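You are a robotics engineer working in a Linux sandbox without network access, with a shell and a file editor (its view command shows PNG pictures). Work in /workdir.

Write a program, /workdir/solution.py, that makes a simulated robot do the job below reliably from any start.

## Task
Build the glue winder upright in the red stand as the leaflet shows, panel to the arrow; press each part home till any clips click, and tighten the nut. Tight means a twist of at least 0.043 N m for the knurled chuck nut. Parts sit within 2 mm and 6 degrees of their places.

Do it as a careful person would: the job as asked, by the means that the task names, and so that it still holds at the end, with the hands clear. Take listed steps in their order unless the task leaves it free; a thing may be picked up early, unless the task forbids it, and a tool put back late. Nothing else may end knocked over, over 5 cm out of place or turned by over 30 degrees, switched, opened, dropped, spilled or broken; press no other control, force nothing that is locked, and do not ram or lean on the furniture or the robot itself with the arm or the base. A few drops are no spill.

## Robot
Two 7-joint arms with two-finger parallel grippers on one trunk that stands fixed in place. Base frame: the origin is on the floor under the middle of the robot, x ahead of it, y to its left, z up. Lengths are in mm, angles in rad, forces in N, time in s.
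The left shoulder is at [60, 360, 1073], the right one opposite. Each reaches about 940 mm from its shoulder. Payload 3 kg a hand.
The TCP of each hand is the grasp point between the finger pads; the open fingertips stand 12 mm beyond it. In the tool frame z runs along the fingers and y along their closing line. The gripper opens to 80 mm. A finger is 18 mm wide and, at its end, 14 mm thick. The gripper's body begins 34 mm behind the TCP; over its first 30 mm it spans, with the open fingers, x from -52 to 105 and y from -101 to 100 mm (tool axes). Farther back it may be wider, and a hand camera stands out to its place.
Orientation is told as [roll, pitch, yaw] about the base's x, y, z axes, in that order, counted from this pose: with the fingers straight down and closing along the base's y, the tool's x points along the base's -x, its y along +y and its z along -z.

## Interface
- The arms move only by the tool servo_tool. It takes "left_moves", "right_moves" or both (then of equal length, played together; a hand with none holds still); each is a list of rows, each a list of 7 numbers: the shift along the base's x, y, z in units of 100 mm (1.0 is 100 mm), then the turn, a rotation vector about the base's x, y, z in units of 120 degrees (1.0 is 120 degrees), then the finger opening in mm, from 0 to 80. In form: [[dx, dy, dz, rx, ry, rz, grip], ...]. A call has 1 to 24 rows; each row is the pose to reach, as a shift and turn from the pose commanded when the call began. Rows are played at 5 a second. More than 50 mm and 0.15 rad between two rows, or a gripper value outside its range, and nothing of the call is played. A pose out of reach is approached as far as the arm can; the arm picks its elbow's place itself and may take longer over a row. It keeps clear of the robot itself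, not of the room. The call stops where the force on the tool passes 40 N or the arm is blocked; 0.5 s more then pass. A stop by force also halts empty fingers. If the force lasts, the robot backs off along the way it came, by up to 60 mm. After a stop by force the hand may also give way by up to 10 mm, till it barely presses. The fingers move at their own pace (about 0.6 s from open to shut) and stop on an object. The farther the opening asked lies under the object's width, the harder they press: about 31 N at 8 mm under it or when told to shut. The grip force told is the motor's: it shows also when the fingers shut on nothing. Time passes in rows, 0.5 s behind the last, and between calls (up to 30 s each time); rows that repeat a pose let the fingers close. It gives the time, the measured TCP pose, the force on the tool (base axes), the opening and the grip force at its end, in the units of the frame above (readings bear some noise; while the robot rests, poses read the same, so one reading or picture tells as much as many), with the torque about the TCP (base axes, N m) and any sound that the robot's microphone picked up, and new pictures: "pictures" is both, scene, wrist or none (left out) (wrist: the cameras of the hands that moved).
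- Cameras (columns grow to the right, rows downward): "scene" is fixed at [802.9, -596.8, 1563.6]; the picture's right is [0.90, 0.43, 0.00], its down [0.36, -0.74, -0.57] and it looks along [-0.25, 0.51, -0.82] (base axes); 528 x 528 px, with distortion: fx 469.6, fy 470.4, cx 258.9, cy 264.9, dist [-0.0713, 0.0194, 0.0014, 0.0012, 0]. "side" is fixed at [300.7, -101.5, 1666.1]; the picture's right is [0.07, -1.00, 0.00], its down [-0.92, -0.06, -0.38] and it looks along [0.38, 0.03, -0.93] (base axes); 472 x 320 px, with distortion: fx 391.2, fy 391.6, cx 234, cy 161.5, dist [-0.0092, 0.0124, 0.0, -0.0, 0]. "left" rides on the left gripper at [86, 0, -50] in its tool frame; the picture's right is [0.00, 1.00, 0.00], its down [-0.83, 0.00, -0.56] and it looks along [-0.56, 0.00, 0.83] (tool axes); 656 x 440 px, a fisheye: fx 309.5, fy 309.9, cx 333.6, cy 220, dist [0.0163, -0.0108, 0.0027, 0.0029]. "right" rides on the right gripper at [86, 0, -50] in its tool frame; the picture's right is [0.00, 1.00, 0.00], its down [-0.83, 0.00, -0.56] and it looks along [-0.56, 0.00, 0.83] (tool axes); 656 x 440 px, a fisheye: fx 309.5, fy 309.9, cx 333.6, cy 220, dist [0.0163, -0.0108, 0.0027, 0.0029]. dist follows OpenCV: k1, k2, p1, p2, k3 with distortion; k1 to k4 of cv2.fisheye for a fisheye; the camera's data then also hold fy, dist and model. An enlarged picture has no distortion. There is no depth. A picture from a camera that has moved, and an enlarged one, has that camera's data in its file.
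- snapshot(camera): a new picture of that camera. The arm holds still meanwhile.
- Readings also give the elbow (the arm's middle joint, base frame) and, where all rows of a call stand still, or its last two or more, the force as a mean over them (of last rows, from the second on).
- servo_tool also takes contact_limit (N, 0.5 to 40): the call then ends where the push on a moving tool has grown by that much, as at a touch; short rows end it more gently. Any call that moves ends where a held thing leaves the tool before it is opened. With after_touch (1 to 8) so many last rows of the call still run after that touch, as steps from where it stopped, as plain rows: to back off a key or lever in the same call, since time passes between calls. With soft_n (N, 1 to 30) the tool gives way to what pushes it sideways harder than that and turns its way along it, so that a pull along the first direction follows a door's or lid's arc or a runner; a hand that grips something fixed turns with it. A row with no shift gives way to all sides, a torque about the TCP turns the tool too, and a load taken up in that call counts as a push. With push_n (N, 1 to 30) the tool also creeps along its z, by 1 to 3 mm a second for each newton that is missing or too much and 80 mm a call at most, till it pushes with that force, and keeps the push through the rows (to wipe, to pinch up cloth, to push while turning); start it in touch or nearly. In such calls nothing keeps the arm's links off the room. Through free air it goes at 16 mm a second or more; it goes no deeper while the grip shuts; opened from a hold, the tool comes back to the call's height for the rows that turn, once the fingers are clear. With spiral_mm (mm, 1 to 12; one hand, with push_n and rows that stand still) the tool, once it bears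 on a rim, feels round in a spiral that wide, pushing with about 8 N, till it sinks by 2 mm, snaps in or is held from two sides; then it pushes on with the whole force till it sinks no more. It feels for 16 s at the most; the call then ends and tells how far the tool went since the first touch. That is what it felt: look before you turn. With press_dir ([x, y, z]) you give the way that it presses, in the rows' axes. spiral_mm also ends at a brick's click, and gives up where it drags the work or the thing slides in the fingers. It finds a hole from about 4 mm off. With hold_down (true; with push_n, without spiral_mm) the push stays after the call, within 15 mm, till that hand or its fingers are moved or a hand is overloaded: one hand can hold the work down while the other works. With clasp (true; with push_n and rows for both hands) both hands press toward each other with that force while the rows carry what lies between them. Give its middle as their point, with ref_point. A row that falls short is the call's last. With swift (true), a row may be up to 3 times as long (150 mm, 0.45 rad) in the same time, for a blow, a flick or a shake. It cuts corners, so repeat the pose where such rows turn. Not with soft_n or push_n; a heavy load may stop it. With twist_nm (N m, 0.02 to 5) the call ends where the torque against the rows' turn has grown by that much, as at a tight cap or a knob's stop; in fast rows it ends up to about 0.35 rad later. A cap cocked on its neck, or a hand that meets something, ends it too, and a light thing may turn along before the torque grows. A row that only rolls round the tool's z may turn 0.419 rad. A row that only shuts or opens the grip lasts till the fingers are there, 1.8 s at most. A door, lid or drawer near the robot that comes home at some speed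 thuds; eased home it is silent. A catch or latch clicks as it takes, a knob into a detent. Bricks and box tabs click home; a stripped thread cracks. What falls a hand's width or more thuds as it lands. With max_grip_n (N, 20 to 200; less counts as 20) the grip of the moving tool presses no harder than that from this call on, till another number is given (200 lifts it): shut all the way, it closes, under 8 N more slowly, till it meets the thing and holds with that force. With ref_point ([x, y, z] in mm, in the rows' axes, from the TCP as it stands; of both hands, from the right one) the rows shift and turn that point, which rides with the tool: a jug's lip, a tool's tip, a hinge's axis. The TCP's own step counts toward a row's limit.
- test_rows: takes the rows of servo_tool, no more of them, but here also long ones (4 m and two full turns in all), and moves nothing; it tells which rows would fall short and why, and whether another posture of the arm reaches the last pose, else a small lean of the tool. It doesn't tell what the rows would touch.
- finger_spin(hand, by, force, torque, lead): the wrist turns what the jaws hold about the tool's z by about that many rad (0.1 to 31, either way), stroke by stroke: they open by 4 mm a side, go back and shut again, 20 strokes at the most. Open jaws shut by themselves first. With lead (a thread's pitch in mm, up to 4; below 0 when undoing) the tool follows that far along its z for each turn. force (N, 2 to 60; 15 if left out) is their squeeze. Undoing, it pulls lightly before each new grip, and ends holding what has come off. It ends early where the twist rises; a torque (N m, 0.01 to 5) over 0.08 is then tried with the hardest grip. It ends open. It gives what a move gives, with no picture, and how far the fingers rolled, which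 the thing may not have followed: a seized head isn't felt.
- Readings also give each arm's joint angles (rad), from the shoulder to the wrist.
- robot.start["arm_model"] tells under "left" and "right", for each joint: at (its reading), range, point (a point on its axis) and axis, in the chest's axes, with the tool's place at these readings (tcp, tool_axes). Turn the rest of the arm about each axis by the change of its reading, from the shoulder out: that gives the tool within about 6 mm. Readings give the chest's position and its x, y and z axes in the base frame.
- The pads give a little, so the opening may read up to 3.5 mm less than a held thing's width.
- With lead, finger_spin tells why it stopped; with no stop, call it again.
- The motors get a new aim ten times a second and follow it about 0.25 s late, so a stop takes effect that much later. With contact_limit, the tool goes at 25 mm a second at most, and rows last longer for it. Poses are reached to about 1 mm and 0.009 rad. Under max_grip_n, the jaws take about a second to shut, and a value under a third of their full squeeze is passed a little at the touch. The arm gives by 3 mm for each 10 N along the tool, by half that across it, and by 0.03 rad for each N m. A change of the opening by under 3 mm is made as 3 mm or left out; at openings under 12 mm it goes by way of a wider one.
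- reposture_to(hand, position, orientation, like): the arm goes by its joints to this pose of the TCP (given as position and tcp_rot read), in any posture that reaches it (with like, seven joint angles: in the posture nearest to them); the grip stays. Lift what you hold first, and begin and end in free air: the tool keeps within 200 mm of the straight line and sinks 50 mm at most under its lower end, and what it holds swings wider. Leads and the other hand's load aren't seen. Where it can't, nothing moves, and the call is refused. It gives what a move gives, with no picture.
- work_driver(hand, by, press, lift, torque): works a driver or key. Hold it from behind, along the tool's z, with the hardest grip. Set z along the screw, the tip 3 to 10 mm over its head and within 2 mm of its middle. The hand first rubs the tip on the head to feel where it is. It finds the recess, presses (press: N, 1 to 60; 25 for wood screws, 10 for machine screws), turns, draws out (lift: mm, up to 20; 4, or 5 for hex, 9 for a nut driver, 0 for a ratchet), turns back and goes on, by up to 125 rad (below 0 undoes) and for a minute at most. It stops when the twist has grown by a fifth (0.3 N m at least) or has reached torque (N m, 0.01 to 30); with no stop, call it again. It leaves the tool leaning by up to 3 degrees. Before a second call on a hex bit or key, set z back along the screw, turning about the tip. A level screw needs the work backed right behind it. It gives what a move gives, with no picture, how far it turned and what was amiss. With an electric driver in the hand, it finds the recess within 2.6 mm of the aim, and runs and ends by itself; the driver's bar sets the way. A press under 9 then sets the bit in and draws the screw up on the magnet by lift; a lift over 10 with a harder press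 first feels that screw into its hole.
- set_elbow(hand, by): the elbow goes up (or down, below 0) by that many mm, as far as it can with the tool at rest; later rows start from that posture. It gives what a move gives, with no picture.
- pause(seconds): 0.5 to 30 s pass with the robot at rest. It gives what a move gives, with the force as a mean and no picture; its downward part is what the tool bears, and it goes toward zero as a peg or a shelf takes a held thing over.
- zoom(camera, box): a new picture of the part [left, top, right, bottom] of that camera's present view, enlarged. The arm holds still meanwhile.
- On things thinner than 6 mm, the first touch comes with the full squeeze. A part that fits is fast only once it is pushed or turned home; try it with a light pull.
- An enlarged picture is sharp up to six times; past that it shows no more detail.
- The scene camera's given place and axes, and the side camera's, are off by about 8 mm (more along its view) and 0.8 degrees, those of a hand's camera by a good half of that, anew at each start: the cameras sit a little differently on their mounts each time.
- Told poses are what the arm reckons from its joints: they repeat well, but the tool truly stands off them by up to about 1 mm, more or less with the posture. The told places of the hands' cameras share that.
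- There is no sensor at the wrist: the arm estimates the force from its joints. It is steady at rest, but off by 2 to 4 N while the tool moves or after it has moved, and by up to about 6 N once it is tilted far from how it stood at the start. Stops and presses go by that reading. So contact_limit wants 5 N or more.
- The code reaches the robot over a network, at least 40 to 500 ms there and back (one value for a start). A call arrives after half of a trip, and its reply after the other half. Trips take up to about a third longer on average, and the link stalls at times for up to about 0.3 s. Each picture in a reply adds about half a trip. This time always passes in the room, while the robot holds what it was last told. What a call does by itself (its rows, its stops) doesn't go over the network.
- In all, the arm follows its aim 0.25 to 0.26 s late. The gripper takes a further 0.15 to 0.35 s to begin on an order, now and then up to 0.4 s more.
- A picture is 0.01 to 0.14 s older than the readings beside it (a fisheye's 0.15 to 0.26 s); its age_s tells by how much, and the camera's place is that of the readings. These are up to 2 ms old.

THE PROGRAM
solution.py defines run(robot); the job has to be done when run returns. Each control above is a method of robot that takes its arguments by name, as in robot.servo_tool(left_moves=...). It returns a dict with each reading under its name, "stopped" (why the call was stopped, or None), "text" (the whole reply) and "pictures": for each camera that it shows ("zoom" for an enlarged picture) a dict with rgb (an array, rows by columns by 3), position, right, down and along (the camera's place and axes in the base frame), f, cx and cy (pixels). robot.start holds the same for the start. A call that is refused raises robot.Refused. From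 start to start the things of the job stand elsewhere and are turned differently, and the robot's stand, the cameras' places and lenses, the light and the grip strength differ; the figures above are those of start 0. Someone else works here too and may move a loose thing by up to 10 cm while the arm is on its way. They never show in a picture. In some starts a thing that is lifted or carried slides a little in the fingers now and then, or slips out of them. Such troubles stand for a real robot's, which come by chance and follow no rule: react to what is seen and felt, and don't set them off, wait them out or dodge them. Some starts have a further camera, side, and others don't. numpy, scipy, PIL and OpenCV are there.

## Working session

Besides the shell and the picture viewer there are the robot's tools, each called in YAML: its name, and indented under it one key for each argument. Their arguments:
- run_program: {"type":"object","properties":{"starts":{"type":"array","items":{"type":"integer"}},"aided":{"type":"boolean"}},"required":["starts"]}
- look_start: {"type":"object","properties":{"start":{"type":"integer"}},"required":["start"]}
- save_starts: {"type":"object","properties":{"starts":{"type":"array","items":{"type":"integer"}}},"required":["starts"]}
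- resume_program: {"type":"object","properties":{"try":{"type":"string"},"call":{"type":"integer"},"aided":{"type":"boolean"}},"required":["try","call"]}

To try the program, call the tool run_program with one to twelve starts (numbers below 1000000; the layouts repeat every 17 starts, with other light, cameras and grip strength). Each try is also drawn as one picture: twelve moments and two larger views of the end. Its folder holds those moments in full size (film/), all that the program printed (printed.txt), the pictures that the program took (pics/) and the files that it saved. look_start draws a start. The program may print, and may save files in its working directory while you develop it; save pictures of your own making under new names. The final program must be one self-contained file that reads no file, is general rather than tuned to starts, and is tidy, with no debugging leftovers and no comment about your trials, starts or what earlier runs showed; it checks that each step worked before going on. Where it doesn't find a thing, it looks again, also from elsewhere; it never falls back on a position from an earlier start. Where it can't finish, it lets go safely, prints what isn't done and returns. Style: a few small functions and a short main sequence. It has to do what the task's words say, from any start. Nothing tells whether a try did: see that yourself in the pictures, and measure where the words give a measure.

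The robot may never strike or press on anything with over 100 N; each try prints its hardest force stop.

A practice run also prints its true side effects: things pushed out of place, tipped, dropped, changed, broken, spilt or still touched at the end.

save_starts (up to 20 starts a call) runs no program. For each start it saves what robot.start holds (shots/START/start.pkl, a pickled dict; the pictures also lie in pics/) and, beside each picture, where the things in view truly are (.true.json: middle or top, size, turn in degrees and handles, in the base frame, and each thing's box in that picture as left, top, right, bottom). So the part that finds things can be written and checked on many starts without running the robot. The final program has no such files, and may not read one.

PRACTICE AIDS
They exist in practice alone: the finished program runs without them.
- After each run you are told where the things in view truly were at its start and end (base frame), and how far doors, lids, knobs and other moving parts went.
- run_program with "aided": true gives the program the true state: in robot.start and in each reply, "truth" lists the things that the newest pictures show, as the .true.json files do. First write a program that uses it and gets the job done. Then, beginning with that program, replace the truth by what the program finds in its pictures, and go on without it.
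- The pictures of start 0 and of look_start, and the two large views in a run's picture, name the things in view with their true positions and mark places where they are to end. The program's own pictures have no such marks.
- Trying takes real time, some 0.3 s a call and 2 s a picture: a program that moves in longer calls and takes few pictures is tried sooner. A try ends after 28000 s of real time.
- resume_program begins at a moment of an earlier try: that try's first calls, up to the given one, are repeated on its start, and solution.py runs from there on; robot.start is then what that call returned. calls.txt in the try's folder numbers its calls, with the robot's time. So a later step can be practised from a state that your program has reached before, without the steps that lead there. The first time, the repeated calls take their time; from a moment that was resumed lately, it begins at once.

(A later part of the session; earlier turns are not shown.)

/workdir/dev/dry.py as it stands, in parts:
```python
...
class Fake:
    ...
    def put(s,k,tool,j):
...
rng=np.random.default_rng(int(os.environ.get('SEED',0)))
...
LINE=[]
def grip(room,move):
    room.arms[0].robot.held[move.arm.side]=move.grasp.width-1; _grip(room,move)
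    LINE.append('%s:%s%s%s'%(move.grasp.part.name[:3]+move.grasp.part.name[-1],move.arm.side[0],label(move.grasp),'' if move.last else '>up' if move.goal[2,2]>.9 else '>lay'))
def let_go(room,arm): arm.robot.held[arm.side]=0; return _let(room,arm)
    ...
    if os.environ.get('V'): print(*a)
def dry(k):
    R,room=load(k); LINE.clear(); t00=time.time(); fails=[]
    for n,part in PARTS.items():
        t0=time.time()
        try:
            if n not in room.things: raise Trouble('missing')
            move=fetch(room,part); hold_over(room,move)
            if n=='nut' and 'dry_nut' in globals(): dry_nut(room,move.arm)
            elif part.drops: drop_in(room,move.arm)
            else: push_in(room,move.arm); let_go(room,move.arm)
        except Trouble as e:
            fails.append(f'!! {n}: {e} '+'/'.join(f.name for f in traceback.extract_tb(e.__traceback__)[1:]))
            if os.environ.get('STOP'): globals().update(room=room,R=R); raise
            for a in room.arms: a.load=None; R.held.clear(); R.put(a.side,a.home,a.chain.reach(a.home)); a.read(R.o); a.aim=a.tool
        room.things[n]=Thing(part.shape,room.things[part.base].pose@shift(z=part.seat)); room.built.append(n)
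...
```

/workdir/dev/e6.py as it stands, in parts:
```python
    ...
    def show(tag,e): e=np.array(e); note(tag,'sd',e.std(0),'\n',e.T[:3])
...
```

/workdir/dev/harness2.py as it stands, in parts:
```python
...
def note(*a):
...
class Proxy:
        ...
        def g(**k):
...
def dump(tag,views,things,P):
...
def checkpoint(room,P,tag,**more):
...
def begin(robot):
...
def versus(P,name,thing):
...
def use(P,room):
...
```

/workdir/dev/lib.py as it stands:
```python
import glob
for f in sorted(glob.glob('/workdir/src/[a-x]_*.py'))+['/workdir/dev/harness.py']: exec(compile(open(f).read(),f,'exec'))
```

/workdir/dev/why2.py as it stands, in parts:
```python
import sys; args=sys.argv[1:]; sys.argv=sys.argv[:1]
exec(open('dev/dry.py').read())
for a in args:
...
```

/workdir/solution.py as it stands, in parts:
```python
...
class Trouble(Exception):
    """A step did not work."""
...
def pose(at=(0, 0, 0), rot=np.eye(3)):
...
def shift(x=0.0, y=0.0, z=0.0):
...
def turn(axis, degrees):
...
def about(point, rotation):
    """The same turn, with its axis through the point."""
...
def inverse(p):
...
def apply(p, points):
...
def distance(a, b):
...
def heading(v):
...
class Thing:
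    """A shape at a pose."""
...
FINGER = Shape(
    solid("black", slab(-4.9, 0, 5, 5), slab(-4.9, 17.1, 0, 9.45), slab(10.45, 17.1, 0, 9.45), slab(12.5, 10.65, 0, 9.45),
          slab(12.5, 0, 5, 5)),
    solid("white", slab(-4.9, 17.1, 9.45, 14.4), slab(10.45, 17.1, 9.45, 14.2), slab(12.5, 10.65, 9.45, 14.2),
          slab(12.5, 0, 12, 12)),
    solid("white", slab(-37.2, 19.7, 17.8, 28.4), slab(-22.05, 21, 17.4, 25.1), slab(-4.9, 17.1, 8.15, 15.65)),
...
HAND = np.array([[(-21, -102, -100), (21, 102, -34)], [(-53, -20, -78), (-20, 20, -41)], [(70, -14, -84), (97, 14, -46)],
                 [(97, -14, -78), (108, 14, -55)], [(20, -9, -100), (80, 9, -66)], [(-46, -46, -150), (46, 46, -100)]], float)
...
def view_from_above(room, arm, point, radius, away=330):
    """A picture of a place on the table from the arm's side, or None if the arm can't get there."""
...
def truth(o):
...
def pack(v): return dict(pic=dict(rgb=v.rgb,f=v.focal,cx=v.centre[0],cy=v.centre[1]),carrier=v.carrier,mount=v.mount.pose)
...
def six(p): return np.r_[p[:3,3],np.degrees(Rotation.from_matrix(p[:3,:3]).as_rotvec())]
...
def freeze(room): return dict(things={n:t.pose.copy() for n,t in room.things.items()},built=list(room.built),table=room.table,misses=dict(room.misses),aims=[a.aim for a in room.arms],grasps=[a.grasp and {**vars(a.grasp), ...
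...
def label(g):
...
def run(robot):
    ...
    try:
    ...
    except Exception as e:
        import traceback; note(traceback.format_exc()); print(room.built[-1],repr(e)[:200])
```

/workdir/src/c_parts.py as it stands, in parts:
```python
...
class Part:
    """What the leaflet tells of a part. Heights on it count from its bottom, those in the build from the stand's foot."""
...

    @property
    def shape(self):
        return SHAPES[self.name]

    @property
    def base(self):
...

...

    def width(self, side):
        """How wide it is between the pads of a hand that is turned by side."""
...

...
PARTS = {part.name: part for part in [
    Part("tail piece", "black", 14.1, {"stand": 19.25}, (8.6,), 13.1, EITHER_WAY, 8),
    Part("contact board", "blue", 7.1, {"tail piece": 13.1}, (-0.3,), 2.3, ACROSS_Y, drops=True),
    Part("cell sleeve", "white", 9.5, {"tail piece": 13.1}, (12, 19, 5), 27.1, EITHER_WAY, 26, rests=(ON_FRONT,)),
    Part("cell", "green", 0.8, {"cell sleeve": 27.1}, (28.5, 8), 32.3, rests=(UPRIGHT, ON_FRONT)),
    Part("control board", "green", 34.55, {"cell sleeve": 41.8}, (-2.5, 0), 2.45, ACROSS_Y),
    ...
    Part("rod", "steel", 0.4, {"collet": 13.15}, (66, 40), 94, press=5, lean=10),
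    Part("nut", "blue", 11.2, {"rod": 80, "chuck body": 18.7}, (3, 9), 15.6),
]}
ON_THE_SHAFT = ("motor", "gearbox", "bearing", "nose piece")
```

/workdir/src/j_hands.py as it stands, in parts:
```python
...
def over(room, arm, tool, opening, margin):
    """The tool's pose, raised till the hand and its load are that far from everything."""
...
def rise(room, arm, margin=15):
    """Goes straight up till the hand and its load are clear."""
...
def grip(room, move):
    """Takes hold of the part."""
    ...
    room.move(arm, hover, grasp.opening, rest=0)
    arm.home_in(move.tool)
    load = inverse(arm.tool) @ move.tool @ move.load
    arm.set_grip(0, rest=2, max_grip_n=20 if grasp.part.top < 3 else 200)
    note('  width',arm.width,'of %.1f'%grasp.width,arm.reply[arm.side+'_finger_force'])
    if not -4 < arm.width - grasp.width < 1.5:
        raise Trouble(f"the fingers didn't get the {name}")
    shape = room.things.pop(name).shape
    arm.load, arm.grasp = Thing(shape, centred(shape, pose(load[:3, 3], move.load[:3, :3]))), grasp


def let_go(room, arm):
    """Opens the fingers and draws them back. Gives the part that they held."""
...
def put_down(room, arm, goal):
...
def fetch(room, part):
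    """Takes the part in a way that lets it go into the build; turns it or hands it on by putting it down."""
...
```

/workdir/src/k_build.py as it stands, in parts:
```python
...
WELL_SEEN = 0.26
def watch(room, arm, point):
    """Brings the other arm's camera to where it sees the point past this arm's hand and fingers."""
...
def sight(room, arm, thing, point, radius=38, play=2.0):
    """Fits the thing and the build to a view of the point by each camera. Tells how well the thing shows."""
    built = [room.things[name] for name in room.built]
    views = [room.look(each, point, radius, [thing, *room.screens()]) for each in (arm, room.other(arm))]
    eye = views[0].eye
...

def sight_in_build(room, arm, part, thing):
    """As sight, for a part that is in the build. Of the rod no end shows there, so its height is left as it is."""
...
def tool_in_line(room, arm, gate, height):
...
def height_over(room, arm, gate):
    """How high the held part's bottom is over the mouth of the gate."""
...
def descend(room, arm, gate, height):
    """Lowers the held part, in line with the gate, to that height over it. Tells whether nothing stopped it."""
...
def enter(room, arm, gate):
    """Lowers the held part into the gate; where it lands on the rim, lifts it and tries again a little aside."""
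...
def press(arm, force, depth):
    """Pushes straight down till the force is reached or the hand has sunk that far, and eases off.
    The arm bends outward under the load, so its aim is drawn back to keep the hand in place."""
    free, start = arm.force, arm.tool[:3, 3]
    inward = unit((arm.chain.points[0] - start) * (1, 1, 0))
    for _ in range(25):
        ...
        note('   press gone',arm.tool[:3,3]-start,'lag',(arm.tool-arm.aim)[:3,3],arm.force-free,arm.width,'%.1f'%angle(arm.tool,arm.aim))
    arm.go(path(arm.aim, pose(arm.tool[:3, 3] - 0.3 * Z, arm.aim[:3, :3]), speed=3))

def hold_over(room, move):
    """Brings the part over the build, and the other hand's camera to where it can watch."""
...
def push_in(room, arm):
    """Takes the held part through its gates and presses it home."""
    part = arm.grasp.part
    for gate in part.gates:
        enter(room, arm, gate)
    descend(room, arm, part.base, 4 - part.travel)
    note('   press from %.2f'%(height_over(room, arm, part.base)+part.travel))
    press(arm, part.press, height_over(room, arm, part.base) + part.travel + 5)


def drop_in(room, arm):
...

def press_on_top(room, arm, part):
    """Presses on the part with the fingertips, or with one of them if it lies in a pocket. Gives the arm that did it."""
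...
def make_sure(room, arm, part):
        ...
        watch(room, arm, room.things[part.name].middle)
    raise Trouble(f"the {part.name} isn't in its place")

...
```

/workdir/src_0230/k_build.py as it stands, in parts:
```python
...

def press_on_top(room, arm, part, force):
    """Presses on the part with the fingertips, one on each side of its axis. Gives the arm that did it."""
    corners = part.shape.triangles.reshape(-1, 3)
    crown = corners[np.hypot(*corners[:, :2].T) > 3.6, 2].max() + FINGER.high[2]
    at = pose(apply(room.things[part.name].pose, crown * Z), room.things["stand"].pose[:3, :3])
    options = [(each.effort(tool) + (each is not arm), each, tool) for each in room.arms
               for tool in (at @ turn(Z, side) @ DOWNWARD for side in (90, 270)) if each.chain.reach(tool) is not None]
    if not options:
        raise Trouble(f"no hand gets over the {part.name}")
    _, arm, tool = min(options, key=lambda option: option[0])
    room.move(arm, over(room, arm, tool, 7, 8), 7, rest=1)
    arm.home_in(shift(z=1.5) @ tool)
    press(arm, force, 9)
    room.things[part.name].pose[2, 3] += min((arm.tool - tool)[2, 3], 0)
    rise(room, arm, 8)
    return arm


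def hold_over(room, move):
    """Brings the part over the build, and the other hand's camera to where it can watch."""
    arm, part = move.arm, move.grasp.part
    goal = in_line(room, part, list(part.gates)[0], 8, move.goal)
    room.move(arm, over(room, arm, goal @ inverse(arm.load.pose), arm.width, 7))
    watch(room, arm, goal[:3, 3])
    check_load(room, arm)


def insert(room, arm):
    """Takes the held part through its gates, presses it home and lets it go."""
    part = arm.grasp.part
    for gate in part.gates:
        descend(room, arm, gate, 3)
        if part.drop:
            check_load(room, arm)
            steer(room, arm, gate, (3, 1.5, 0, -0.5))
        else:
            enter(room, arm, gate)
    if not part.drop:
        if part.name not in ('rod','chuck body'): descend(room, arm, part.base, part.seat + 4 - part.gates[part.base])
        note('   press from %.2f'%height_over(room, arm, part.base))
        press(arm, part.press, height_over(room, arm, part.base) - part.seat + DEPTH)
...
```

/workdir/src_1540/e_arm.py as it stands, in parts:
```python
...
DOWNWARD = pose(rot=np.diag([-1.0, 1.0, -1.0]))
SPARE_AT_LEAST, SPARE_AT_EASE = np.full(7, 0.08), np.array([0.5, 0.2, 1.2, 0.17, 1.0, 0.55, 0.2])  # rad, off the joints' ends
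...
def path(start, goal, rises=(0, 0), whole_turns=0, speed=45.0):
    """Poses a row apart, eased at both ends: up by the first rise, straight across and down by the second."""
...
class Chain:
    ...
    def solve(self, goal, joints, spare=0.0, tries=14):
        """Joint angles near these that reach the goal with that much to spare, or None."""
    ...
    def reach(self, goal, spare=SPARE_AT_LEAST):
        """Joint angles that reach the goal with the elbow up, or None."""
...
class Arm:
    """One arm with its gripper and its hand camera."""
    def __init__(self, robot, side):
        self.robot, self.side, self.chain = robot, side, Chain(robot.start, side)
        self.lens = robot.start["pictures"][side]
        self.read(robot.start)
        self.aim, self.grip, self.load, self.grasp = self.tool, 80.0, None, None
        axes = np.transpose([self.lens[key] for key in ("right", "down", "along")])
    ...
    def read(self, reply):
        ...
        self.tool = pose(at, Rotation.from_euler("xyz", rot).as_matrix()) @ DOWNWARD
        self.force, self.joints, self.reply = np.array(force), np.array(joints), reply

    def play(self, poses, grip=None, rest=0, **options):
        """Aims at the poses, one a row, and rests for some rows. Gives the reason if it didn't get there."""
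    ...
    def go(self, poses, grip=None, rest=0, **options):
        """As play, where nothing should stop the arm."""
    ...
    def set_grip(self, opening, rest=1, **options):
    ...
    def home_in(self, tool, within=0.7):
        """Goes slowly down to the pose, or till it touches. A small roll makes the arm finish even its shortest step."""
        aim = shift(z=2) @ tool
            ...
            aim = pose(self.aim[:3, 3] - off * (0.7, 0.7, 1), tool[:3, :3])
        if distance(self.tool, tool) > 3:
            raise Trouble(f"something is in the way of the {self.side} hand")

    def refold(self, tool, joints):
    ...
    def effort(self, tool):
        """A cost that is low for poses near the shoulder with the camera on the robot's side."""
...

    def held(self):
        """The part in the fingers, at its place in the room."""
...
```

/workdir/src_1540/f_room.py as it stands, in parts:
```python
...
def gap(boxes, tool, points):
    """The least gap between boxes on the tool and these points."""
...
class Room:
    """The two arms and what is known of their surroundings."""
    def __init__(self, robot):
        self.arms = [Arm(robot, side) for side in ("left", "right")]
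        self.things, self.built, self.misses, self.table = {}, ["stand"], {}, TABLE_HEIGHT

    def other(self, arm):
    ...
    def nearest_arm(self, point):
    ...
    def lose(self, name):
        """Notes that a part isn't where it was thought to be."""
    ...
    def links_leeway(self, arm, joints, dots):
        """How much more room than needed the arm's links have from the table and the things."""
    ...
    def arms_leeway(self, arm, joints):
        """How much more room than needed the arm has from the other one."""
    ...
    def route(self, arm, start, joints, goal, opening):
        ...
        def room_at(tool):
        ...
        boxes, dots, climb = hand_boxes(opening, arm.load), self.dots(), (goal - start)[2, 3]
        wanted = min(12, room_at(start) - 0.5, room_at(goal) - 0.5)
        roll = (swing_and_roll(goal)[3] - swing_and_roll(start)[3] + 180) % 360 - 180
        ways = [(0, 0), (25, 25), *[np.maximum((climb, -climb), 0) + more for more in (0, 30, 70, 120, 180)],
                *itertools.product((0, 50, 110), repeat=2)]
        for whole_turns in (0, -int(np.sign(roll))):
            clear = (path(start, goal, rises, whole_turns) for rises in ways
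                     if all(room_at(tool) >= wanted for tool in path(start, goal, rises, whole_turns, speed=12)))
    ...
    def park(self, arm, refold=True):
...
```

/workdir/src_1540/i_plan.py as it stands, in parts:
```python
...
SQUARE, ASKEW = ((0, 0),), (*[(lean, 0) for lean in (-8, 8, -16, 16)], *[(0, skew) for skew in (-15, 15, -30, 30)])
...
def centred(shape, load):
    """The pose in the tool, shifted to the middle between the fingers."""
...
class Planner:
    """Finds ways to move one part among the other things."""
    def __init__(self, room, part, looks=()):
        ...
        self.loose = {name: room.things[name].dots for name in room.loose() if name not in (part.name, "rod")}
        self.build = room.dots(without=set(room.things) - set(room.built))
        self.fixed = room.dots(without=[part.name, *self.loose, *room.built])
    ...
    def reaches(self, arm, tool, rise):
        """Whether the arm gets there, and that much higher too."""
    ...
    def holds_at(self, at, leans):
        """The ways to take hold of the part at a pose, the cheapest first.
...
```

View /workdir/runs/036_start35/d762_s.jpg

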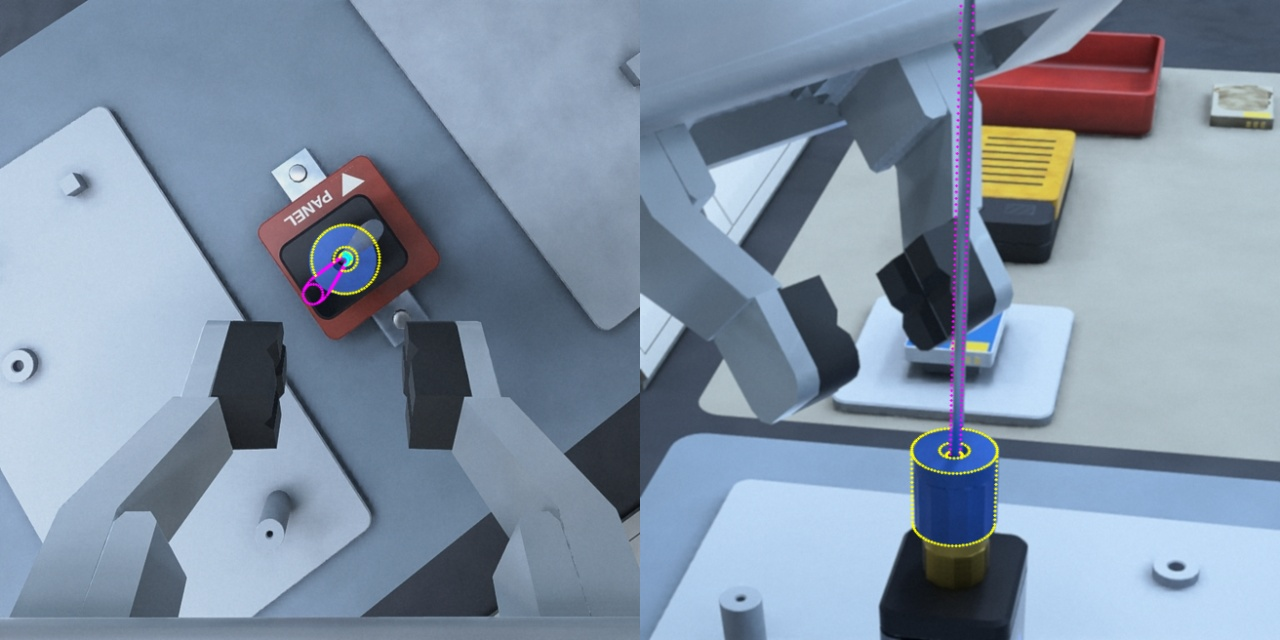

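```bash
cd /workdir; python3 - <<'E'
def sub(f,a,b):
    s=open(f).read(); assert s.count(a)==1,(f,a,s.count(a)); open(f,'w').write(s.replace(a,b))
sub('src/c_parts.py','Part("nut", "blue", 11.2, {"rod": 80,','Part("nut", "blue", 13.3, {"rod": 78.5,')
sub('src/c_parts.py','''    def width(self, side):''','''    @property
    def has_clips(self):
        return self.press > 20

    def width(self, side):''')
# arm
sub('src/e_arm.py','''        self.lens = robot.start["pictures"][side]
''','''        self.lens, self.clicked = robot.start["pictures"][side], False
''')
sub('src/e_arm.py','''        self.force, self.joints, self.reply = np.array(force), np.array(joints), reply
''','''        self.force, self.joints, self.reply = np.array(force), np.array(joints), reply
        self.clicked |= "heard: snap" in reply.get("text", "")
''')
sub('src/e_arm.py','''        """Goes slowly down to the pose, or till it touches. A small roll makes the arm finish even its shortest step."""''',
'''        """Goes slowly down to the pose, or till it touches, and tells whether it got there.

        A small roll on the way makes the arm finish even its shortest step."""''')
sub('src/e_arm.py','''        if distance(self.tool, tool) > 3:
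            raise Trouble(f"something is in the way of the {self.side} hand")
''','''        return distance(self.tool, tool) < 3
''')
sub('src/e_arm.py','''    def held(self):''','''    def has_hold(self, grasp):
        """Whether the fingers stand as far apart as the part is wide."""
        return max(grasp.width - 4, grasp.width / 3) < self.width < grasp.width + 1.5

    def held(self):''')
# planner
sub('src/i_plan.py','room.dots(without=set(room.things) - set(room.built))','room.dots(without={*room.things} - {*room.built} | {part.name})')
# hands
sub('src/j_hands.py','''    arm.home_in(move.tool)
    load =''','''    if not arm.home_in(move.tool):
        raise Trouble(f"something is in the way of the {arm.side} hand")
    load =''')
sub('src/j_hands.py','''    if not -4 < arm.width - grasp.width < 1.5:''','''    if not arm.has_hold(grasp):''')
sub('src/j_hands.py','''    shape = room.things.pop(name).shape
    arm.load, arm.grasp = Thing(shape, centred(shape, pose(load[:3, 3], move.load[:3, :3]))), grasp
''','''    thing = room.things.pop(name)
    arm.load = Thing(thing.shape, centred(thing.shape, pose(load[:3, 3], move.load[:3, :3])))
    arm.grasp, arm.taken_from, arm.clicked = grasp, thing.pose, False
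''')
sub('src/e_arm.py','''self.aim, self.grip, self.load, self.grasp = self.tool, 80.0, None, None''','''self.aim, self.grip, self.load, self.grasp, self.taken_from = self.tool, 80.0, None, None, None''')
# build
sub('src/k_build.py','''    built = [room.things[name] for name in room.built]
''','''    built = [each for name, each in room.things.items() if name in room.built and each is not thing]
''')
sub('src/k_build.py','''    arm.go(path(arm.aim, pose(arm.tool[:3, 3] - 0.3 * Z, arm.aim[:3, :3]), speed=3))''','''    arm.play(path(arm.aim, shift(z=(arm.tool - arm.aim)[2, 3] - 0.3) @ arm.aim, speed=3))''')
sub('src/k_build.py','''    for gate in part.gates:
        enter(room, arm, gate)
''','''    for gate in part.gates:
        if height_over(room, arm, gate) > 60:
            room.park(room.other(arm))
            descend(room, arm, gate, 6)
            watch(room, arm, arm.held().pose[:3, 3])
        enter(room, arm, gate)
''')
sub('src/k_build.py','''    press(arm, part.press, height_over(room, arm, part.base) + part.travel + 5)
''','''    press(arm, part.press, height_over(room, arm, part.base) + part.travel + 5)
    let_go(room, arm)
''')
s=open('src/k_build.py').read(); i=s.index('def press_on_top'); 
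s=s[:i]+'''def press_on_top(room, arm, part, force):
    """Presses on the part with the fingertips, or with one of them if it lies in a pocket. Gives the arm that did it."""
    corners, thing = part.shape.triangles.reshape(-1, 3), room.things[part.name]
    opening = 40 if part.drops else 7 if part.name in ON_THE_SHAFT else 0
    crown = corners[np.hypot(*corners[:, :2].T) > 3.6 * (part.name in ON_THE_SHAFT), 2].max() + FINGER.high[2]
    at = pose(apply(thing.pose, crown * Z), room.things["stand"].pose[:3, :3])
    tools = [at @ turn(Z, side) @ DOWNWARD @ shift(y=27 * part.drops) for side in ((0, 180) if part.drops else (90, 270))]
    options = [(each.effort(tool) + (each is not arm), each, tool) for each in room.arms for tool in tools
               if gap(HAND, tool, room.dots()) > 3 and each.chain.reach(tool) is not None]
    if not options:
        raise Trouble(f"no hand gets over the {part.name}")
    _, arm, tool = min(options, key=lambda option: option[0])
    room.move(arm, over(room, arm, tool, opening, 8), opening, rest=1)
    arm.home_in(shift(z=2 + 2 * part.drops) @ tool)
    arm.clicked = False
    press(arm, force, 12)
    thing.pose[2, 3] += min((arm.tool - tool)[2, 3], 0)
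    rise(room, arm, 8)
    return arm


def misfit(room, arm, part):
    """How far a part in the build is aside of its seat and over it, and how it leans. None if it doesn't show."""
    thing = room.things[part.name]
    was, shown = thing.pose, sight_in_build(room, arm, part, thing)
    if shown < WELL_SEEN:
        thing.pose = was
    at = inverse(room.things[part.base].pose @ shift(z=part.seat)) @ thing.pose
    note('SEATED',part.name,six(at),'%.2f'%shown,'CLICKED' if arm.clicked else '')
    return (np.hypot(*at[:2, 3]), at[2, 3], np.degrees(np.arccos(min(at[2, 2], 1)))) if shown > WELL_SEEN / 2 else None


def make_sure(room, arm, part):
    """Tells whether the part is home. If it stands too high, or its clips haven't clicked, it is pressed again."""
    clicked = False
    for presses in range(3):
        clicked |= arm.clicked and part.has_clips
        aside, high, lean = misfit(room, arm, part) or (np.inf, 0, 0)
        if aside < 2 and high < (1, 1.5, 2)[presses] and lean < part.lean and (clicked or not part.has_clips or presses):
            return True
        if aside > 4 or high > 12 or presses == 2:
            break
        arm = press_on_top(room, arm, part, max(1.4 * part.press, 8))
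        watch(room, arm, room.things[part.name].middle)
    return clicked


def add_to_build(room, part):
    """Notes the part as built. Its pose is turned to agree with the stand's as far as its shape allows."""
    thing = room.things[part.name]
    spin = heading((inverse(room.things["stand"].pose) @ thing.pose)[:3, 0])
    thing.pose = thing.pose @ turn(Z, -180 * round(spin / 180) if part.sides else -spin)
    room.built.append(part.name)
'''
open('src/k_build.py','w').write(s)
E
cat > src/l_nut.py <<'E'


# ---------------------------------------------------------------- the nut and the rod

PITCH, THREAD = 0.75, 1080  # mm a turn, and degrees from the thread's start to its end


def picture_upright(room, *names):
    """Takes these parts to stand straight up in their seats, wherever they leaned last."""
    for part in map(PARTS.get, names):
        room.things[part.name].pose = pose(apply(room.things[part.base].pose, part.seat * Z))


def holds_in_place(room, part):
    """The ways to take hold of a part in the build that are within reach, the cheapest first."""
    planner = Planner(room, part)
    planner.spare = SPARE_AT_LEAST
    holds = [*itertools.islice((hold for hold in planner.holds_at(planner.at, SQUARE) if planner.reaches(hold.arm, hold.tool, 40)), 12)]
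    if not holds:
        raise Trouble(f"no hand gets at the {part.name}")
    return holds


class Spanner:
    """A hand that turns the nut stroke by stroke, with a grip too light to strip the thread."""

    def __init__(self, room, hold, joints, turned=0.0):
        nut = room.things["nut"].pose
        self.arm, self.opening, self.point, self.tool = hold.arm, hold.grasp.opening + 1, nut[:3, 3], nut @ inverse(hold.load)
        self.now, self.turned, self.lag = 0.0, turned, np.zeros(3)
        back, ahead = (self.free_arc(room, joints, way) for way in (1, -1))
        self.length = min(back + ahead, 120)
        self.first = (back - ahead + self.length) / 2

    def free_arc(self, room, joints, way):
        """How many degrees the hand can go round the nut, one way."""
        dots = room.dots(without=room.built)
        for degrees in range(0, 127, 7):
            there = about(self.point, turn(Z, way * (degrees + 7))) @ self.tool
            joints = self.arm.chain.solve(there, joints, 0.15)
            if joints is None or min(room.links_leeway(self.arm, joints, dots), room.arms_leeway(self.arm, joints),
                                     gap(HAND, there, dots) - 10) < 0:
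                break
        return degrees

    def at(self, degrees, push=0.0):
        """The aim for the hand at that angle round the nut, which it follows down the thread."""
        down = push + PITCH * min(self.turned, THREAD) / 360
        return pose(-self.lag - down * Z) @ about(self.point, turn(Z, degrees)) @ self.tool

    def swing(self, to, push=0.0):
        self.arm.go([self.at(each, push) for each in np.linspace(self.now, to, int(abs(to - self.now) / 7.6) + 2)[1:]], rest=1)
        self.now = to

    def stroke(self):
        """Turns the nut on from a new grip. Tells whether it is fast: then its corners slip past the pads and part them."""
        self.swing(self.first)
        self.lag = (self.arm.tool - self.arm.aim)[:3, 3]
        self.arm.go([self.at(self.first)], 0, rest=2, max_grip_n=20)
        widths, steps = [self.arm.width], 1 if self.turned + self.length < THREAD - 60 else int(np.ceil(self.length / 15))
        for to in self.first - self.length * np.arange(1, steps + 1) / steps:
            self.turned += self.now - to
            self.swing(to, push=1)
            widths.append(self.arm.width)
            note('   turned %.0f'%self.turned,widths,(self.arm.tool-self.arm.aim)[:3,3]-self.lag,self.arm.force)
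            slipped = np.ptp(widths[1:]) > 0.6
            if slipped:
                break
        self.arm.set_grip(self.opening)
        return slipped

    def run_down(self):
        """Goes on till the nut has proved fast in two grips running, and tells whether it has."""
        slips = 0
        while slips < 2 and self.turned < 1.6 * THREAD and self.length > 25:
            slips = slips + 1 if self.stroke() else 0
        return slips == 2


def tighten(room):
    """Comes at the nut from the side, past the rod, turns it till it is fast, and checks that it has gone all the way down."""
    part = PARTS["nut"]
    picture_upright(room, "collet", "rod", "nut")
    hold = max(holds_in_place(room, part), key=lambda hold: Spanner(room, hold, hold.arm.chain.reach(hold.tool)).length)
    arm, back = hold.arm, shift(z=-45)
    room.move(arm, over(room, arm, hold.tool @ back, hold.grasp.opening + 1, 8), hold.grasp.opening + 1)
    watch(room, arm, room.things["nut"].middle)
    high = (misfit(room, arm, part) or (0, 0, 0))[1]
    room.park(room.other(arm))
    picture_upright(room, "nut")
    arm.go(path(arm.aim, room.things["nut"].pose @ inverse(hold.load), speed=6), contact_limit=10)
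    spanner = Spanner(room, hold, arm.joints, turned=np.clip(-high / PITCH * 360, 0, THREAD) * (high < -0.8))
    note('  spanner',arm.side,label(hold.grasp),spanner.first,spanner.length,spanner.turned)
    fast = spanner.run_down()
    arm.play(path(arm.aim, arm.aim @ back, speed=8), rest=7)
    room.things["nut"].pose[2, 3] -= PITCH * THREAD / 360
    watch(room, arm, room.things["nut"].middle)
    if not fast or (misfit(room, arm, part) or (0, 0, 0))[1] > -1.4:
        raise Trouble("the nut isn't tight")


def stand_rod(room):
    """The rod has play in the collet: takes it by its top, sets it upright and lets go, till it stays so."""
    part = PARTS["rod"]
    picture_upright(room, "collet", "rod")
    hold = holds_in_place(room, part)[0]
    arm = hold.arm
    room.move(arm, over(room, arm, hold.tool, hold.grasp.opening, 10), hold.grasp.opening)
    watch(room, arm, room.things["rod"].middle)
    for _ in range(5):
        rod = room.things["rod"]
        if sight_in_build(room, arm, part, rod) < WELL_SEEN:
            raise Trouble("the rod doesn't show")
        note('  rod stands',six(rod.pose))
        if rod.pose[2, 2] > np.cos(np.radians(2)):
            return
        grip(room, replace(hold, tool=rod.pose @ inverse(hold.load)))
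        held = arm.held()
        if sight_in_build(room, arm, part, held) > WELL_SEEN:
            arm.load.pose = inverse(arm.tool) @ held.pose
        arm.home_in(tool_in_line(room, arm, part.base, height_over(room, arm, part.base)), within=0.3)
        let_go(room, arm)
    raise Trouble("the rod doesn't stay upright")
E
cat > src/x_main.py <<'E'


# ---------------------------------------------------------------- the job

def free_hands(room):
    """After a step that failed: puts back what a hand still holds, notes what it has lost, and draws the hands up."""
    for arm in room.arms:
        if arm.load:
            arm.play([arm.aim], 0, rest=2)
            part = arm.grasp.part
            if part.name in room.built:
                let_go(room, arm)
            elif arm.width > arm.grasp.width / 3:
                rise(room, arm)
                put_down(room, arm, arm.taken_from)
            else:
                room.things[part.name], arm.load = arm.held(), None
                room.lose(part.name)
        arm.play([arm.aim], max(arm.grip, arm.width + 7), rest=1)
        rise(room, arm)


def persist(room, step, *arguments):
    """Does a step; if it fails, frees the hands and tries it again."""
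    for tries in range(5):
        try:
            if tries:
                free_hands(room)
            return step(room, *arguments)
        except (Trouble, room.refusal) as trouble:
            note('TROUBLE',__import__('traceback').format_exc())
            reason = trouble
    raise Trouble(reason)


def is_in_seat(room, part):
    """Whether a part that was last known to be at the build has ended in its seat, after another press if need be."""
    was, seat = room.things.get(part.name), room.things[part.base].pose @ shift(z=part.seat)
    last = room.misses.get(part.name, [np.full(3, np.inf)])[-1] if was is None else was.middle
    if np.linalg.norm((last - seat[:3, 3])[:2]) > 25:
        return False
    thing, arm = Thing(part.shape, seat), room.nearest_arm(seat[:3, 3])
    room.park(room.other(arm))
    view_from_above(room, arm, thing.middle, 50, away=220)
    watch(room, arm, thing.middle)
    if sight_in_build(room, arm, part, thing) < WELL_SEEN:
        return False
    room.things[part.name] = thing
    return make_sure(room, arm, part)


def build_in(room, part):
    """Brings the part to its seat in the build and presses it home."""
    if not is_in_seat(room, part):
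        move = fetch(room, part)
        hold_over(room, move)
        (drop_in if part.drops else push_in)(room, move.arm)
        if not make_sure(room, move.arm, part):
            raise Trouble(f"the {part.name} isn't in its place")
    add_to_build(room, part)


def withdraw(room):
    free_hands(room)
    for arm in room.arms:
        room.park(arm)


def run(robot):
    room = Room(robot)
    steps = [("look the table over", survey), *[(f"build the {part.name} in", build_in, part) for part in PARTS.values()],
             ("tighten the nut", tighten), ("set the rod upright", stand_rod)]
    try:
        while steps:
            persist(room, *steps[0][1:])
            steps.pop(0)
        print("The glue winder is built and its nut is tight.")
    except Trouble as trouble:
        print(f"Stopped: {trouble}. Not done: {', '.join(step[0] for step in steps)}.")
    try:
        persist(room, withdraw)
    except Trouble as trouble:
        print(f"The hands aren't clear: {trouble}.")
E
python3 - <<'E'
def sub(f,a,b):
    s=open(f).read(); assert s.count(a)==1,(f,a,s.count(a)); open(f,'w').write(s.replace(a,b))
sub('/workdir/src/f_room.py','''        self.arms = [Arm(robot, side) for side in ("left", "right")]
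''','''        self.arms, self.refusal = [Arm(robot, side) for side in ("left", "right")], robot.Refused
''')
E
cat > dev/w.py <<'E'
def stack(P,room):
    S=room.things['stand'].pose
    return ' '.join('%s %s/%.0f'%(n[:4],apply(inverse(S),P.truth[n]['centre']).round(1),P.truth[n]['tilt']) for n in room.built[-3:] if n in P.truth)
_run=run
def run(robot):
    P,room,c=begin(robot); use(P,room); g=globals(); id0,p0,l0=identify,persist,let_go
    def id1(room,parts,views,tumbled=False):
        if not tumbled: pickle.dump(dict(views=[pack(v) for v in views],room=freeze(room),start={k:v for k,v in P.start.items() if k!='truth'},truth=P.truth),open('tiles.pkl','wb'))
        return id0(room,parts,views,tumbled)
    def p1(room,step,*a):
        tag=a[0].name if a else step.__name__
        if c is not None and (tag=='survey' or tag in c['room']['built']): return
        if c is not None and any(x.load for x in room.arms):
            arm=[x for x in room.arms if x.load][0]; push_in(room,arm); make_sure(room,arm,a[0]); add_to_build(room,a[0])
        else: p0(room,step,*a)
        if tag=='survey':
            note('missing',[n for n in PARTS if n not in room.things])
            for n in PARTS:
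                if n in room.things and n in P.truth and np.linalg.norm(room.things[n].middle-P.truth[n]['centre'])>6: note('WRONG',n,versus(P,n,room.things[n]))
        note('TRUTH',stack(P,room)); checkpoint(room,P,tag)
        if tag=='stand_rod' and 'after_rod' in g: after_rod(room,P)
    g['identify'],g['persist'],g['Room']=id1,p1,lambda robot:room
    try: _run(robot)
    except Exception as e:
        import traceback; note(traceback.format_exc()); print('CRASH',room.built[-1],repr(e)[:200])
E
cat > dev/e11.py <<'E'
def after_rod(room,P):
    for k in range(3):
        arm=min(room.arms,key=lambda a:np.linalg.norm(a.tool[:3,3]-room.things['rod'].middle))
        a0=arm.aim; arm.go(path(a0,shift(z=-22)@a0,speed=8),30); a1=arm.aim; d=a1[:3,1]*(1,1,0)*(18 if k%2 else -18)
        arm.go(path(a1,pose(d)@a1,speed=4)); arm.go(path(arm.aim,a1,speed=8)); arm.go(path(a1,a0,speed=8),rest=3)
        try: stand_rod(room)
        except Trouble as e: note(e)
        note('TRUTH',stack(P,room))
E
echo "WATCH=2400" > dev/n.py; dev/mk.sh dev/harness2.py dev/n.py dev/w.py dev/e11.py; python3 -c "import ast;ast.parse(open('solution.py').read())"; grep -n "heard" runs/036_start35/log.txt | head
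```

```text
7:   # 579 servo_tool heard: snap
```

```bash
cd /workdir; python3 - <<'E'
def sub(f,a,b):
    s=open(f).read(); assert s.count(a)==1,(f,a,s.count(a)); open(f,'w').write(s.replace(a,b))
sub('src/k_build.py','''    arm.play(path(arm.aim, shift(z=(arm.tool - arm.aim)[2, 3] - 0.3) @ arm.aim, speed=3))''','''    arm.play(path(arm.aim, pose(arm.tool[:3, 3] - lag, arm.aim[:3, :3]), speed=3))''')
sub('src/k_build.py','''    free, start = arm.force, arm.tool[:3, 3]
''','''    free, start, lag = arm.force, arm.tool[:3, 3], (arm.tool - arm.aim)[:3, 3]
''')
s=open('dev/dry.py').read(); i=s.index('def dry(k):')
s=s[:i].replace("'' if move.last else '>up' if move.goal[2,2]>.9 else '>lay'","'' if move.last or move.goal is None else '>up' if move.goal[2,2]>.9 else '>lay'")+'''_stroke=Spanner.stroke
def stroke(s):
    _stroke(s)
    if not LINE[-1].startswith('arc'): LINE.append('arc%s%d'%(s.arm.side[0],s.length))
    return s.turned>THREAD
Spanner.stroke=stroke
LEAN=[0]
def sight_in_build(room,arm,part,thing):
    if part.name=='rod' and 'nut' in room.built and LEAN[0]: LEAN[0]=0; thing.pose=thing.pose@turn(Z,a:=rng.uniform(0,360))@turn(X,5.5)@turn(Z,-a)
    arm.clicked=part.has_clips and not os.environ.get('NOCLICK')
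    return .6
_ms=make_sure
def make_sure(room,arm,part): arm.clicked=not os.environ.get('NOCLICK'); return _ms(room,arm,part)
def dry(k):
    R,room=load(k); LINE.clear(); t00=time.time(); fails=[]; LEAN[0]=1
    for n,step,a in [*[(n,build_in,(p,)) for n,p in PARTS.items()],('tighten',tighten,()),('stand_rod',stand_rod,()),('withdraw',withdraw,())]:
        t0=time.time()
        try:
            if a and n not in room.things: raise Trouble('missing')
            step(room,*a)
        except Trouble as e:
            fails.append(f'!! {n}: {e} '+'/'.join(f.name for f in traceback.extract_tb(e.__traceback__)[1:]))
            if os.environ.get('STOP'): globals().update(room=room,R=R); raise
            for x in room.arms: x.load=None; R.held.clear(); R.put(x.side,x.home,x.chain.reach(x.home)); x.read(R.o); x.aim=x.tool
        if a:
            part=a[0]; room.things[n]=Thing(part.shape,room.things[part.base].pose@shift(z=part.seat))
            if n not in room.built: room.built.append(n)
            if n=='rod': room.things[n].pose=room.things[n].pose@turn(Z,b:=rng.uniform(0,360))@turn(X,7)@turn(Z,-b)
        if time.time()-t0>8: LINE.append('(%.0fs)'%(time.time()-t0))
    print(k,'L%d'%(int(k)%17),' '.join(l for l in LINE if os.environ.get('ALL') or not l.endswith('/0')),'| calls',R.calls,'sim %.0f'%(R.rows/5),'short',R.short,getattr(R,'where',''),'rep',getattr(R,'rep',0),'cpu %.0f'%(time.time()-t00),flush=True)
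    for f in fails: print('     ',f,flush=True)
if __name__=='__main__':
    for k in sys.argv[1:]: dry(k)
'''
open('dev/dry.py','w').write(s)
E
cat dev/dryall.sh; (timeout 500 python3 dev/dry.py 35 0 > /tmp/d1.txt 2>&1 &) ; timeout 500 python3 dev/dry.py 19 21 2>&1 | tail -20; sleep 20; cat /tmp/d1.txt
```

```text
cd /workdir; S=${1:-dry}; (timeout 560 python3 dev/$S.py 0 36 37 18 19 20 21 22 > /tmp/d1.txt 2>&1 &  timeout 560 python3 dev/$S.py 23 24 25 26 29 31 33 > /tmp/d2.txt 2>&1; wait); cat /tmp/d1.txt /tmp/d2.txt | cut -c1-260 | sed 's/  */ /g'
19 L2 cele:l90/60 geax:r90/15 houg:r270/-90L16S0>lay houg:l270/-60 chuy:r90/-60 colt:r300/-30 nutt:r330/30 (9s) arcr120 | calls 336 sim 734 short 0  rep 0 cpu 42
21 L4 cele:l270/-50 houg:r90/60>up chuy:r90/-50 rodd:r90/-15 nutt:l270/30 | calls 263 sim 585 short 0  rep 0 cpu 38
      !! tighten: the left arm finds no clear way tighten/move
35 L1 houg:r90/90>lay houg:l270/-50 colt:r30/0>up (15s) nutt:r30/30 arcr120 | calls 320 sim 688 short 0  rep 1 cpu 48
      !! cell sleeve: missing 
      !! chuck body: the right arm finds no clear way build_in/fetch/take/grip/grip/move
0 L0 cele:l90/60 cell:l270/60 mott:l0/-15L16S0 houg:r270/-90L0S-30>lay houg:l270/-50 (9s) chuy:r90/-90>lay chuy:r90/-50 nutt:r30/30 arcr120 | calls 359 sim 773 short 0  rep 0 cpu 47
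```

```bash
cd /workdir; cat dev/why.py; python3 - <<'E'
def sub(f,a,b):
    s=open(f).read(); assert s.count(a)==1,(f,a,s.count(a)); open(f,'w').write(s.replace(a,b))
sub('src/i_plan.py','''        self.build = room.dots(without={*room.things} - {*room.built} | {part.name})
''','''        build, foot = room.dots(without={*room.things} - {*room.built} | {part.name}), room.things["stand"].pose[:3, 3]
        self.build = np.r_[build, foot + np.arange(0, build[:, 2].max() - foot[2], 2)[:, None] * Z]  # with its upright axis
''')
E
STOP=1 timeout 250 python3 dev/why.py 21 2>&1 | tail -20 &  STOP=1 timeout 250 python3 dev/why.py 35 2>&1 | tail -20; wait
```

```text
import sys; args=sys.argv[1:]; sys.argv=sys.argv[:1]
exec(open('dev/dry.py').read())
_move=Room.move
def move(room,arm,goal,grip=None,rest=7):
    try: _move(room,arm,goal,grip,rest)
    except Trouble:
        opening=max(arm.width,arm.grip if grip is None else grip)
        boxes,dots=hand_boxes(opening,arm.load),room.dots(); j=arm.chain.reach(goal)
        print('FAIL',arm.side,'from',arm.aim[:3,3].round(),swing_and_roll(arm.aim),'j',arm.joints,'\n   to',goal[:3,3].round(),swing_and_roll(goal),'j',j,'gap %.1f'%gap(boxes,goal,dots), j is not None and (int(room.links_leeway(arm,j,dots)),int(room.arms_leeway(arm,j))))
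        for wt in (0,1,-1):
            top=max(arm.aim[2,3],goal[2,3]); poses=path(arm.aim,goal,(30,30),wt); jj=arm.joints; why='ok'
            for i,t in enumerate(poses):
                n=arm.chain.solve(t,jj)
                if n is None: why='ik at %d/%d lim %s %s'%(i,len(poses),np.flatnonzero(np.minimum(jj-arm.chain.low,arm.chain.high-jj)<.12),jj); break
                jj=n
                if room.links_leeway(arm,jj,dots)<-6: why='links %d/%d'%(i,len(poses)); break
                if room.arms_leeway(arm,jj)<-6: why='arms %d/%d'%(i,len(poses)); break
            print('     turns',wt,why,'mingap %.1f'%min(gap(boxes,t,dots) for t in poses))
        raise
Room.move=move
for k in args: dry(k)
R,room=load(args[0]); print(room.arms[0].chain.low,room.arms[0].chain.high)
Traceback (most recent call last):
  File "/workdir/dev/why.py", line 21, in <module>
    for k in args: dry(k)
                   ~~~^^^
  File "<string>", line 70, in dry
Trouble: missing
FAIL right from [664.  10. 985.] [ -0.68  -0.18   0.   105.05] j [ 0.71  0.81  0.02  1.12 -0.63  1.57 -0.99] 
   to [664.  39. 922.] [-0.7  0.   0.  90. ] j None gap 12.5 False
     turns 0 ik at 3/5 lim [3] [ 0.75  1.05 -0.02  0.71 -0.53  1.8  -0.93] mingap 9.4
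     turns 1 ik at 22/51 lim [6] [ 0.56  0.97  0.37  0.86 -0.84  1.81 -3.58] mingap 5.5
     turns -1 ik at 30/55 lim [6] [ 1.21  1.47 -1.61  0.78  0.85  1.84  2.04] mingap 5.1
Traceback (most recent call last):
  File "/workdir/dev/why.py", line 21, in <module>
    for k in args: dry(k)
                   ~~~^^^
  File "<string>", line 71, in dry
  File "/workdir/src/l_nut.py", line 86, in tighten
    room.move(arm, over(room, arm, hold.tool @ back, hold.grasp.opening + 1, 8), hold.grasp.opening + 1)
    ~~~~~~~~~^^^^^^^^^^^^^^^^^^^^^^^^^^^^^^^^^^^^^^^^^^^^^^^^^^^^^^^^^^^^^^^^^^^^^^^^^^^^^^^^^^^^^^^^^^^
  File "/workdir/dev/why.py", line 5, in move
    try: _move(room,arm,goal,grip,rest)
         ~~~~~^^^^^^^^^^^^^^^^^^^^^^^^^
  File "/workdir/src/f_room.py", line 150, in move
    raise Trouble(f"the {arm.side} arm finds no clear way")
Trouble: the right arm finds no clear way
```

```bash
cd /workdir; python3 - <<'E'
def sub(f,a,b):
    s=open(f).read(); assert s.count(a)==1,(f,a,s.count(a)); open(f,'w').write(s.replace(a,b))
sub('src/l_nut.py','''    planner.spare = SPARE_AT_LEAST
    holds = [*itertools.islice((hold for hold in planner.holds_at(planner.at, SQUARE) if planner.reaches(hold.arm, hold.tool, 40)), 12)]
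    if not holds:
        raise Trouble(f"no hand gets at the {part.name}")
    return holds
''','''    for planner.spare in (SPARE_AT_EASE, SPARE_AT_LEAST):
        holds = [*itertools.islice((hold for hold in planner.holds_at(planner.at, SQUARE) if all(
            planner.reaches(hold.arm, tool, 25) for tool in (hold.tool, hold.tool @ DRAWN_BACK))), 12)]
        if holds:
            return holds
    raise Trouble(f"no hand gets at the {part.name}")
''')
sub('src/l_nut.py','''from the thread's start to its end
''','''from the thread's start to its end
DRAWN_BACK = shift(z=-45)
''')
sub('src/l_nut.py','''    arm, back = hold.arm, shift(z=-45)
    room.move(arm, over(room, arm, hold.tool @ back, hold.grasp.opening + 1, 8), hold.grasp.opening + 1)
''','''    arm, opening = hold.arm, hold.grasp.opening + 1
    room.move(arm, over(room, arm, hold.tool @ DRAWN_BACK, opening, 8), opening)
''')
sub('src/l_nut.py','''    arm.play(path(arm.aim, arm.aim @ back, speed=8), rest=7)
''','''    spanner.swing(0)
    arm.go(path(arm.aim, arm.aim @ DRAWN_BACK, speed=8))
''')
E
timeout 250 python3 dev/why.py 21 2>&1 | tail -20 &  timeout 250 python3 dev/why.py 35 2>&1 | tail -20; wait
```

```text
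21 L4 cele:l270/-50 houg:r90/60>up chuy:r90/-50 rodd:r90/-15 nutt:r270/40 (10s) arcr120 | calls 338 sim 733 short 0  rep 0 cpu 44
[-2.82 -1.69 -2.82  0.6  -2.82 -0.54 -3.61] [2.82 1.69 2.82 3.   2.82 3.08 2.04]
FAIL right from [ 512. -132.  822.] [ -0.42  -0.56   0.   143.01] j [ 0.65  0.36 -0.07  2.36 -1.36  0.64 -0.69] 
   to [ 512. -132.  793.] [ -0.42  -0.56   0.   143.01] j [ 1.81  1.01 -0.98  2.42  0.59  0.16 -2.  ] gap 10.7 (75, 218)
     turns 0 ok mingap 9.3
     turns 1 ik at 24/53 lim [6] [ 0.5   0.31  0.08  2.37 -1.36  0.69 -3.55] mingap 9.3
     turns -1 ik at 37/53 lim [6] [ 2.04  1.26 -1.17  2.39  1.13  0.46  2.04] mingap 9.3
35 L1 houg:r90/90>lay houg:l270/-50 colt:r30/0>up (15s) nutt:r300/40 (9s) arcr120 | calls 321 sim 686 short 0  rep 1 cpu 54
      !! cell sleeve: missing 
      !! chuck body: the right arm finds no clear way build_in/fetch/take/grip/grip/move/move
[-2.82 -1.69 -2.82  0.6  -2.82 -0.54 -3.61] [2.82 1.69 2.82 3.   2.82 3.08 2.04]
```

```bash
cd /workdir; python3 - <<'E'
def sub(f,a,b):
    s=open(f).read(); assert s.count(a)==1,(f,a,s.count(a)); open(f,'w').write(s.replace(a,b))
sub('src/f_room.py','''        wanted = min(12, room_at(start) - 0.5, room_at(goal) - 0.5)
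''','''        at_ends = min(room_at(start), room_at(goal)) - 0.5
''')
sub('src/f_room.py','''        for whole_turns in (0, -int(np.sign(roll))):
''','''        for whole_turns, wanted in ((0, min(at_ends, 12)), (0, min(at_ends, 12) - 3), (-int(np.sign(roll)), min(at_ends, 12))):
''')
E
sed -i 's/0 36 37 18 19 20 21 22/0 36 37 18 20 22/' dev/dryall.sh; bash dev/dryall.sh
```

```text
0 L0 cele:l90/60 cell:l270/60 mott:l0/-15L16S0 houg:r270/-90L0S-30>lay houg:l270/-50 (9s) chuy:r90/-90>lay chuy:r90/-50 nutt:r0/40 arcr120 | calls 357 sim 765 short 0 rep 0 cpu 49
36 L2 cele:l90/60 geax:r90/15 houg:r270/-90L16S0>lay houg:l270/-60 chuy:r90/-60 colt:r210/15 (15s) nutt:r330/40 (13s) arcr120 | calls 347 sim 754 short 6 refold_for rep 1 cpu 59
37 L3 houg:l270/-50>up cele:l270/-45 chuy:r90/-60 nutt:r210/40 arcr120 | calls 339 sim 739 short 0 rep 0 cpu 33
18 L1 colt:r150/0>up chuy:r270/90>lay cele:l270/-45 houg:r90/90>lay houg:l90/60 chuy:l90/-45 nutt:r150/40 (9s) arcr120 | calls 362 sim 778 short 0 rep 1 cpu 42
20 L3 houg:l90/60>up cele:l270/-45 chuy:r90/-60 nutt:r210/40 arcr120 | calls 333 sim 718 short 0 rep 0 cpu 29
22 L5 cele:l270/-45 houg:l270/-60 chuy:l90/-60 nutt:l60/15>up nutt:l60/40 (31s) arcl120 | calls 335 sim 723 short 0 rep 1 cpu 58
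23 L6 cele:l270/-90>lay cele:l90/60 houg:l90/60 chuy:r90/-60 rodd:l30/-15 nutt:l90/40 arcl120 | calls 336 sim 720 short 0 rep 0 cpu 42
24 L7 cell:r180/0>up cele:r90/60L-16S0>up (11s) houg:r90/105>lay houg:l90/60>up (15s) chuy:lend>lay chuy:r90/-50 colt:r330/-15 nutt:r180/40 (10s) arcr112 | calls 379 sim 832 short 0 rep 0 cpu 63
25 L8 cele:r90/120>lay chuy:r270/90>lay cele:l90/60 geax:r0/30 houg:r270/-90>lay houg:r270/-50 chuy:r270/90>lay chuy:l270/60 (9s) nutt:r210/40 (8s) arcr120 | calls 381 sim 842 short 0 rep 1 cpu 52
26 L9 cele:l90/60 houg:l270/-105>lay houg:l90/60 chuy:r270/60 nutt:r150/40 (12s) arcr120 | calls 342 sim 754 short 0 rep 1 cpu 47
29 L12 cele:l270/-50 houg:r270/-60L-16S0>up (28s) chuy:rendL-16S0>lay chuy:l90/-50 colt:l270/-15 nutt:r240/40 arcl120 | calls 336 sim 725 short 0 rep 1 cpu 68
 !! nut: the right arm finds no clear way build_in/hold_over/move
31 L14 motr:r180/0>up cele:l270/-45 mott:r90/-15 geax:r180/30 houg:r270/-90>lay houg:r270/-60 nutt:r60/40 arcr120 | calls 343 sim 743 short 0 rep 0 cpu 33
 !! chuck body: there is no way to bring the chuck body to its place build_in/fetch/take/next_move
33 L16 cele:r90/90>lay cele:r90/60 houg:r90/90>lay houg:r270/-60 chuy:r90/-90>lay chuy:r90/-50 nutt:r330/40 arcr120 | calls 377 sim 813 short 0 rep 0 cpu 38
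```

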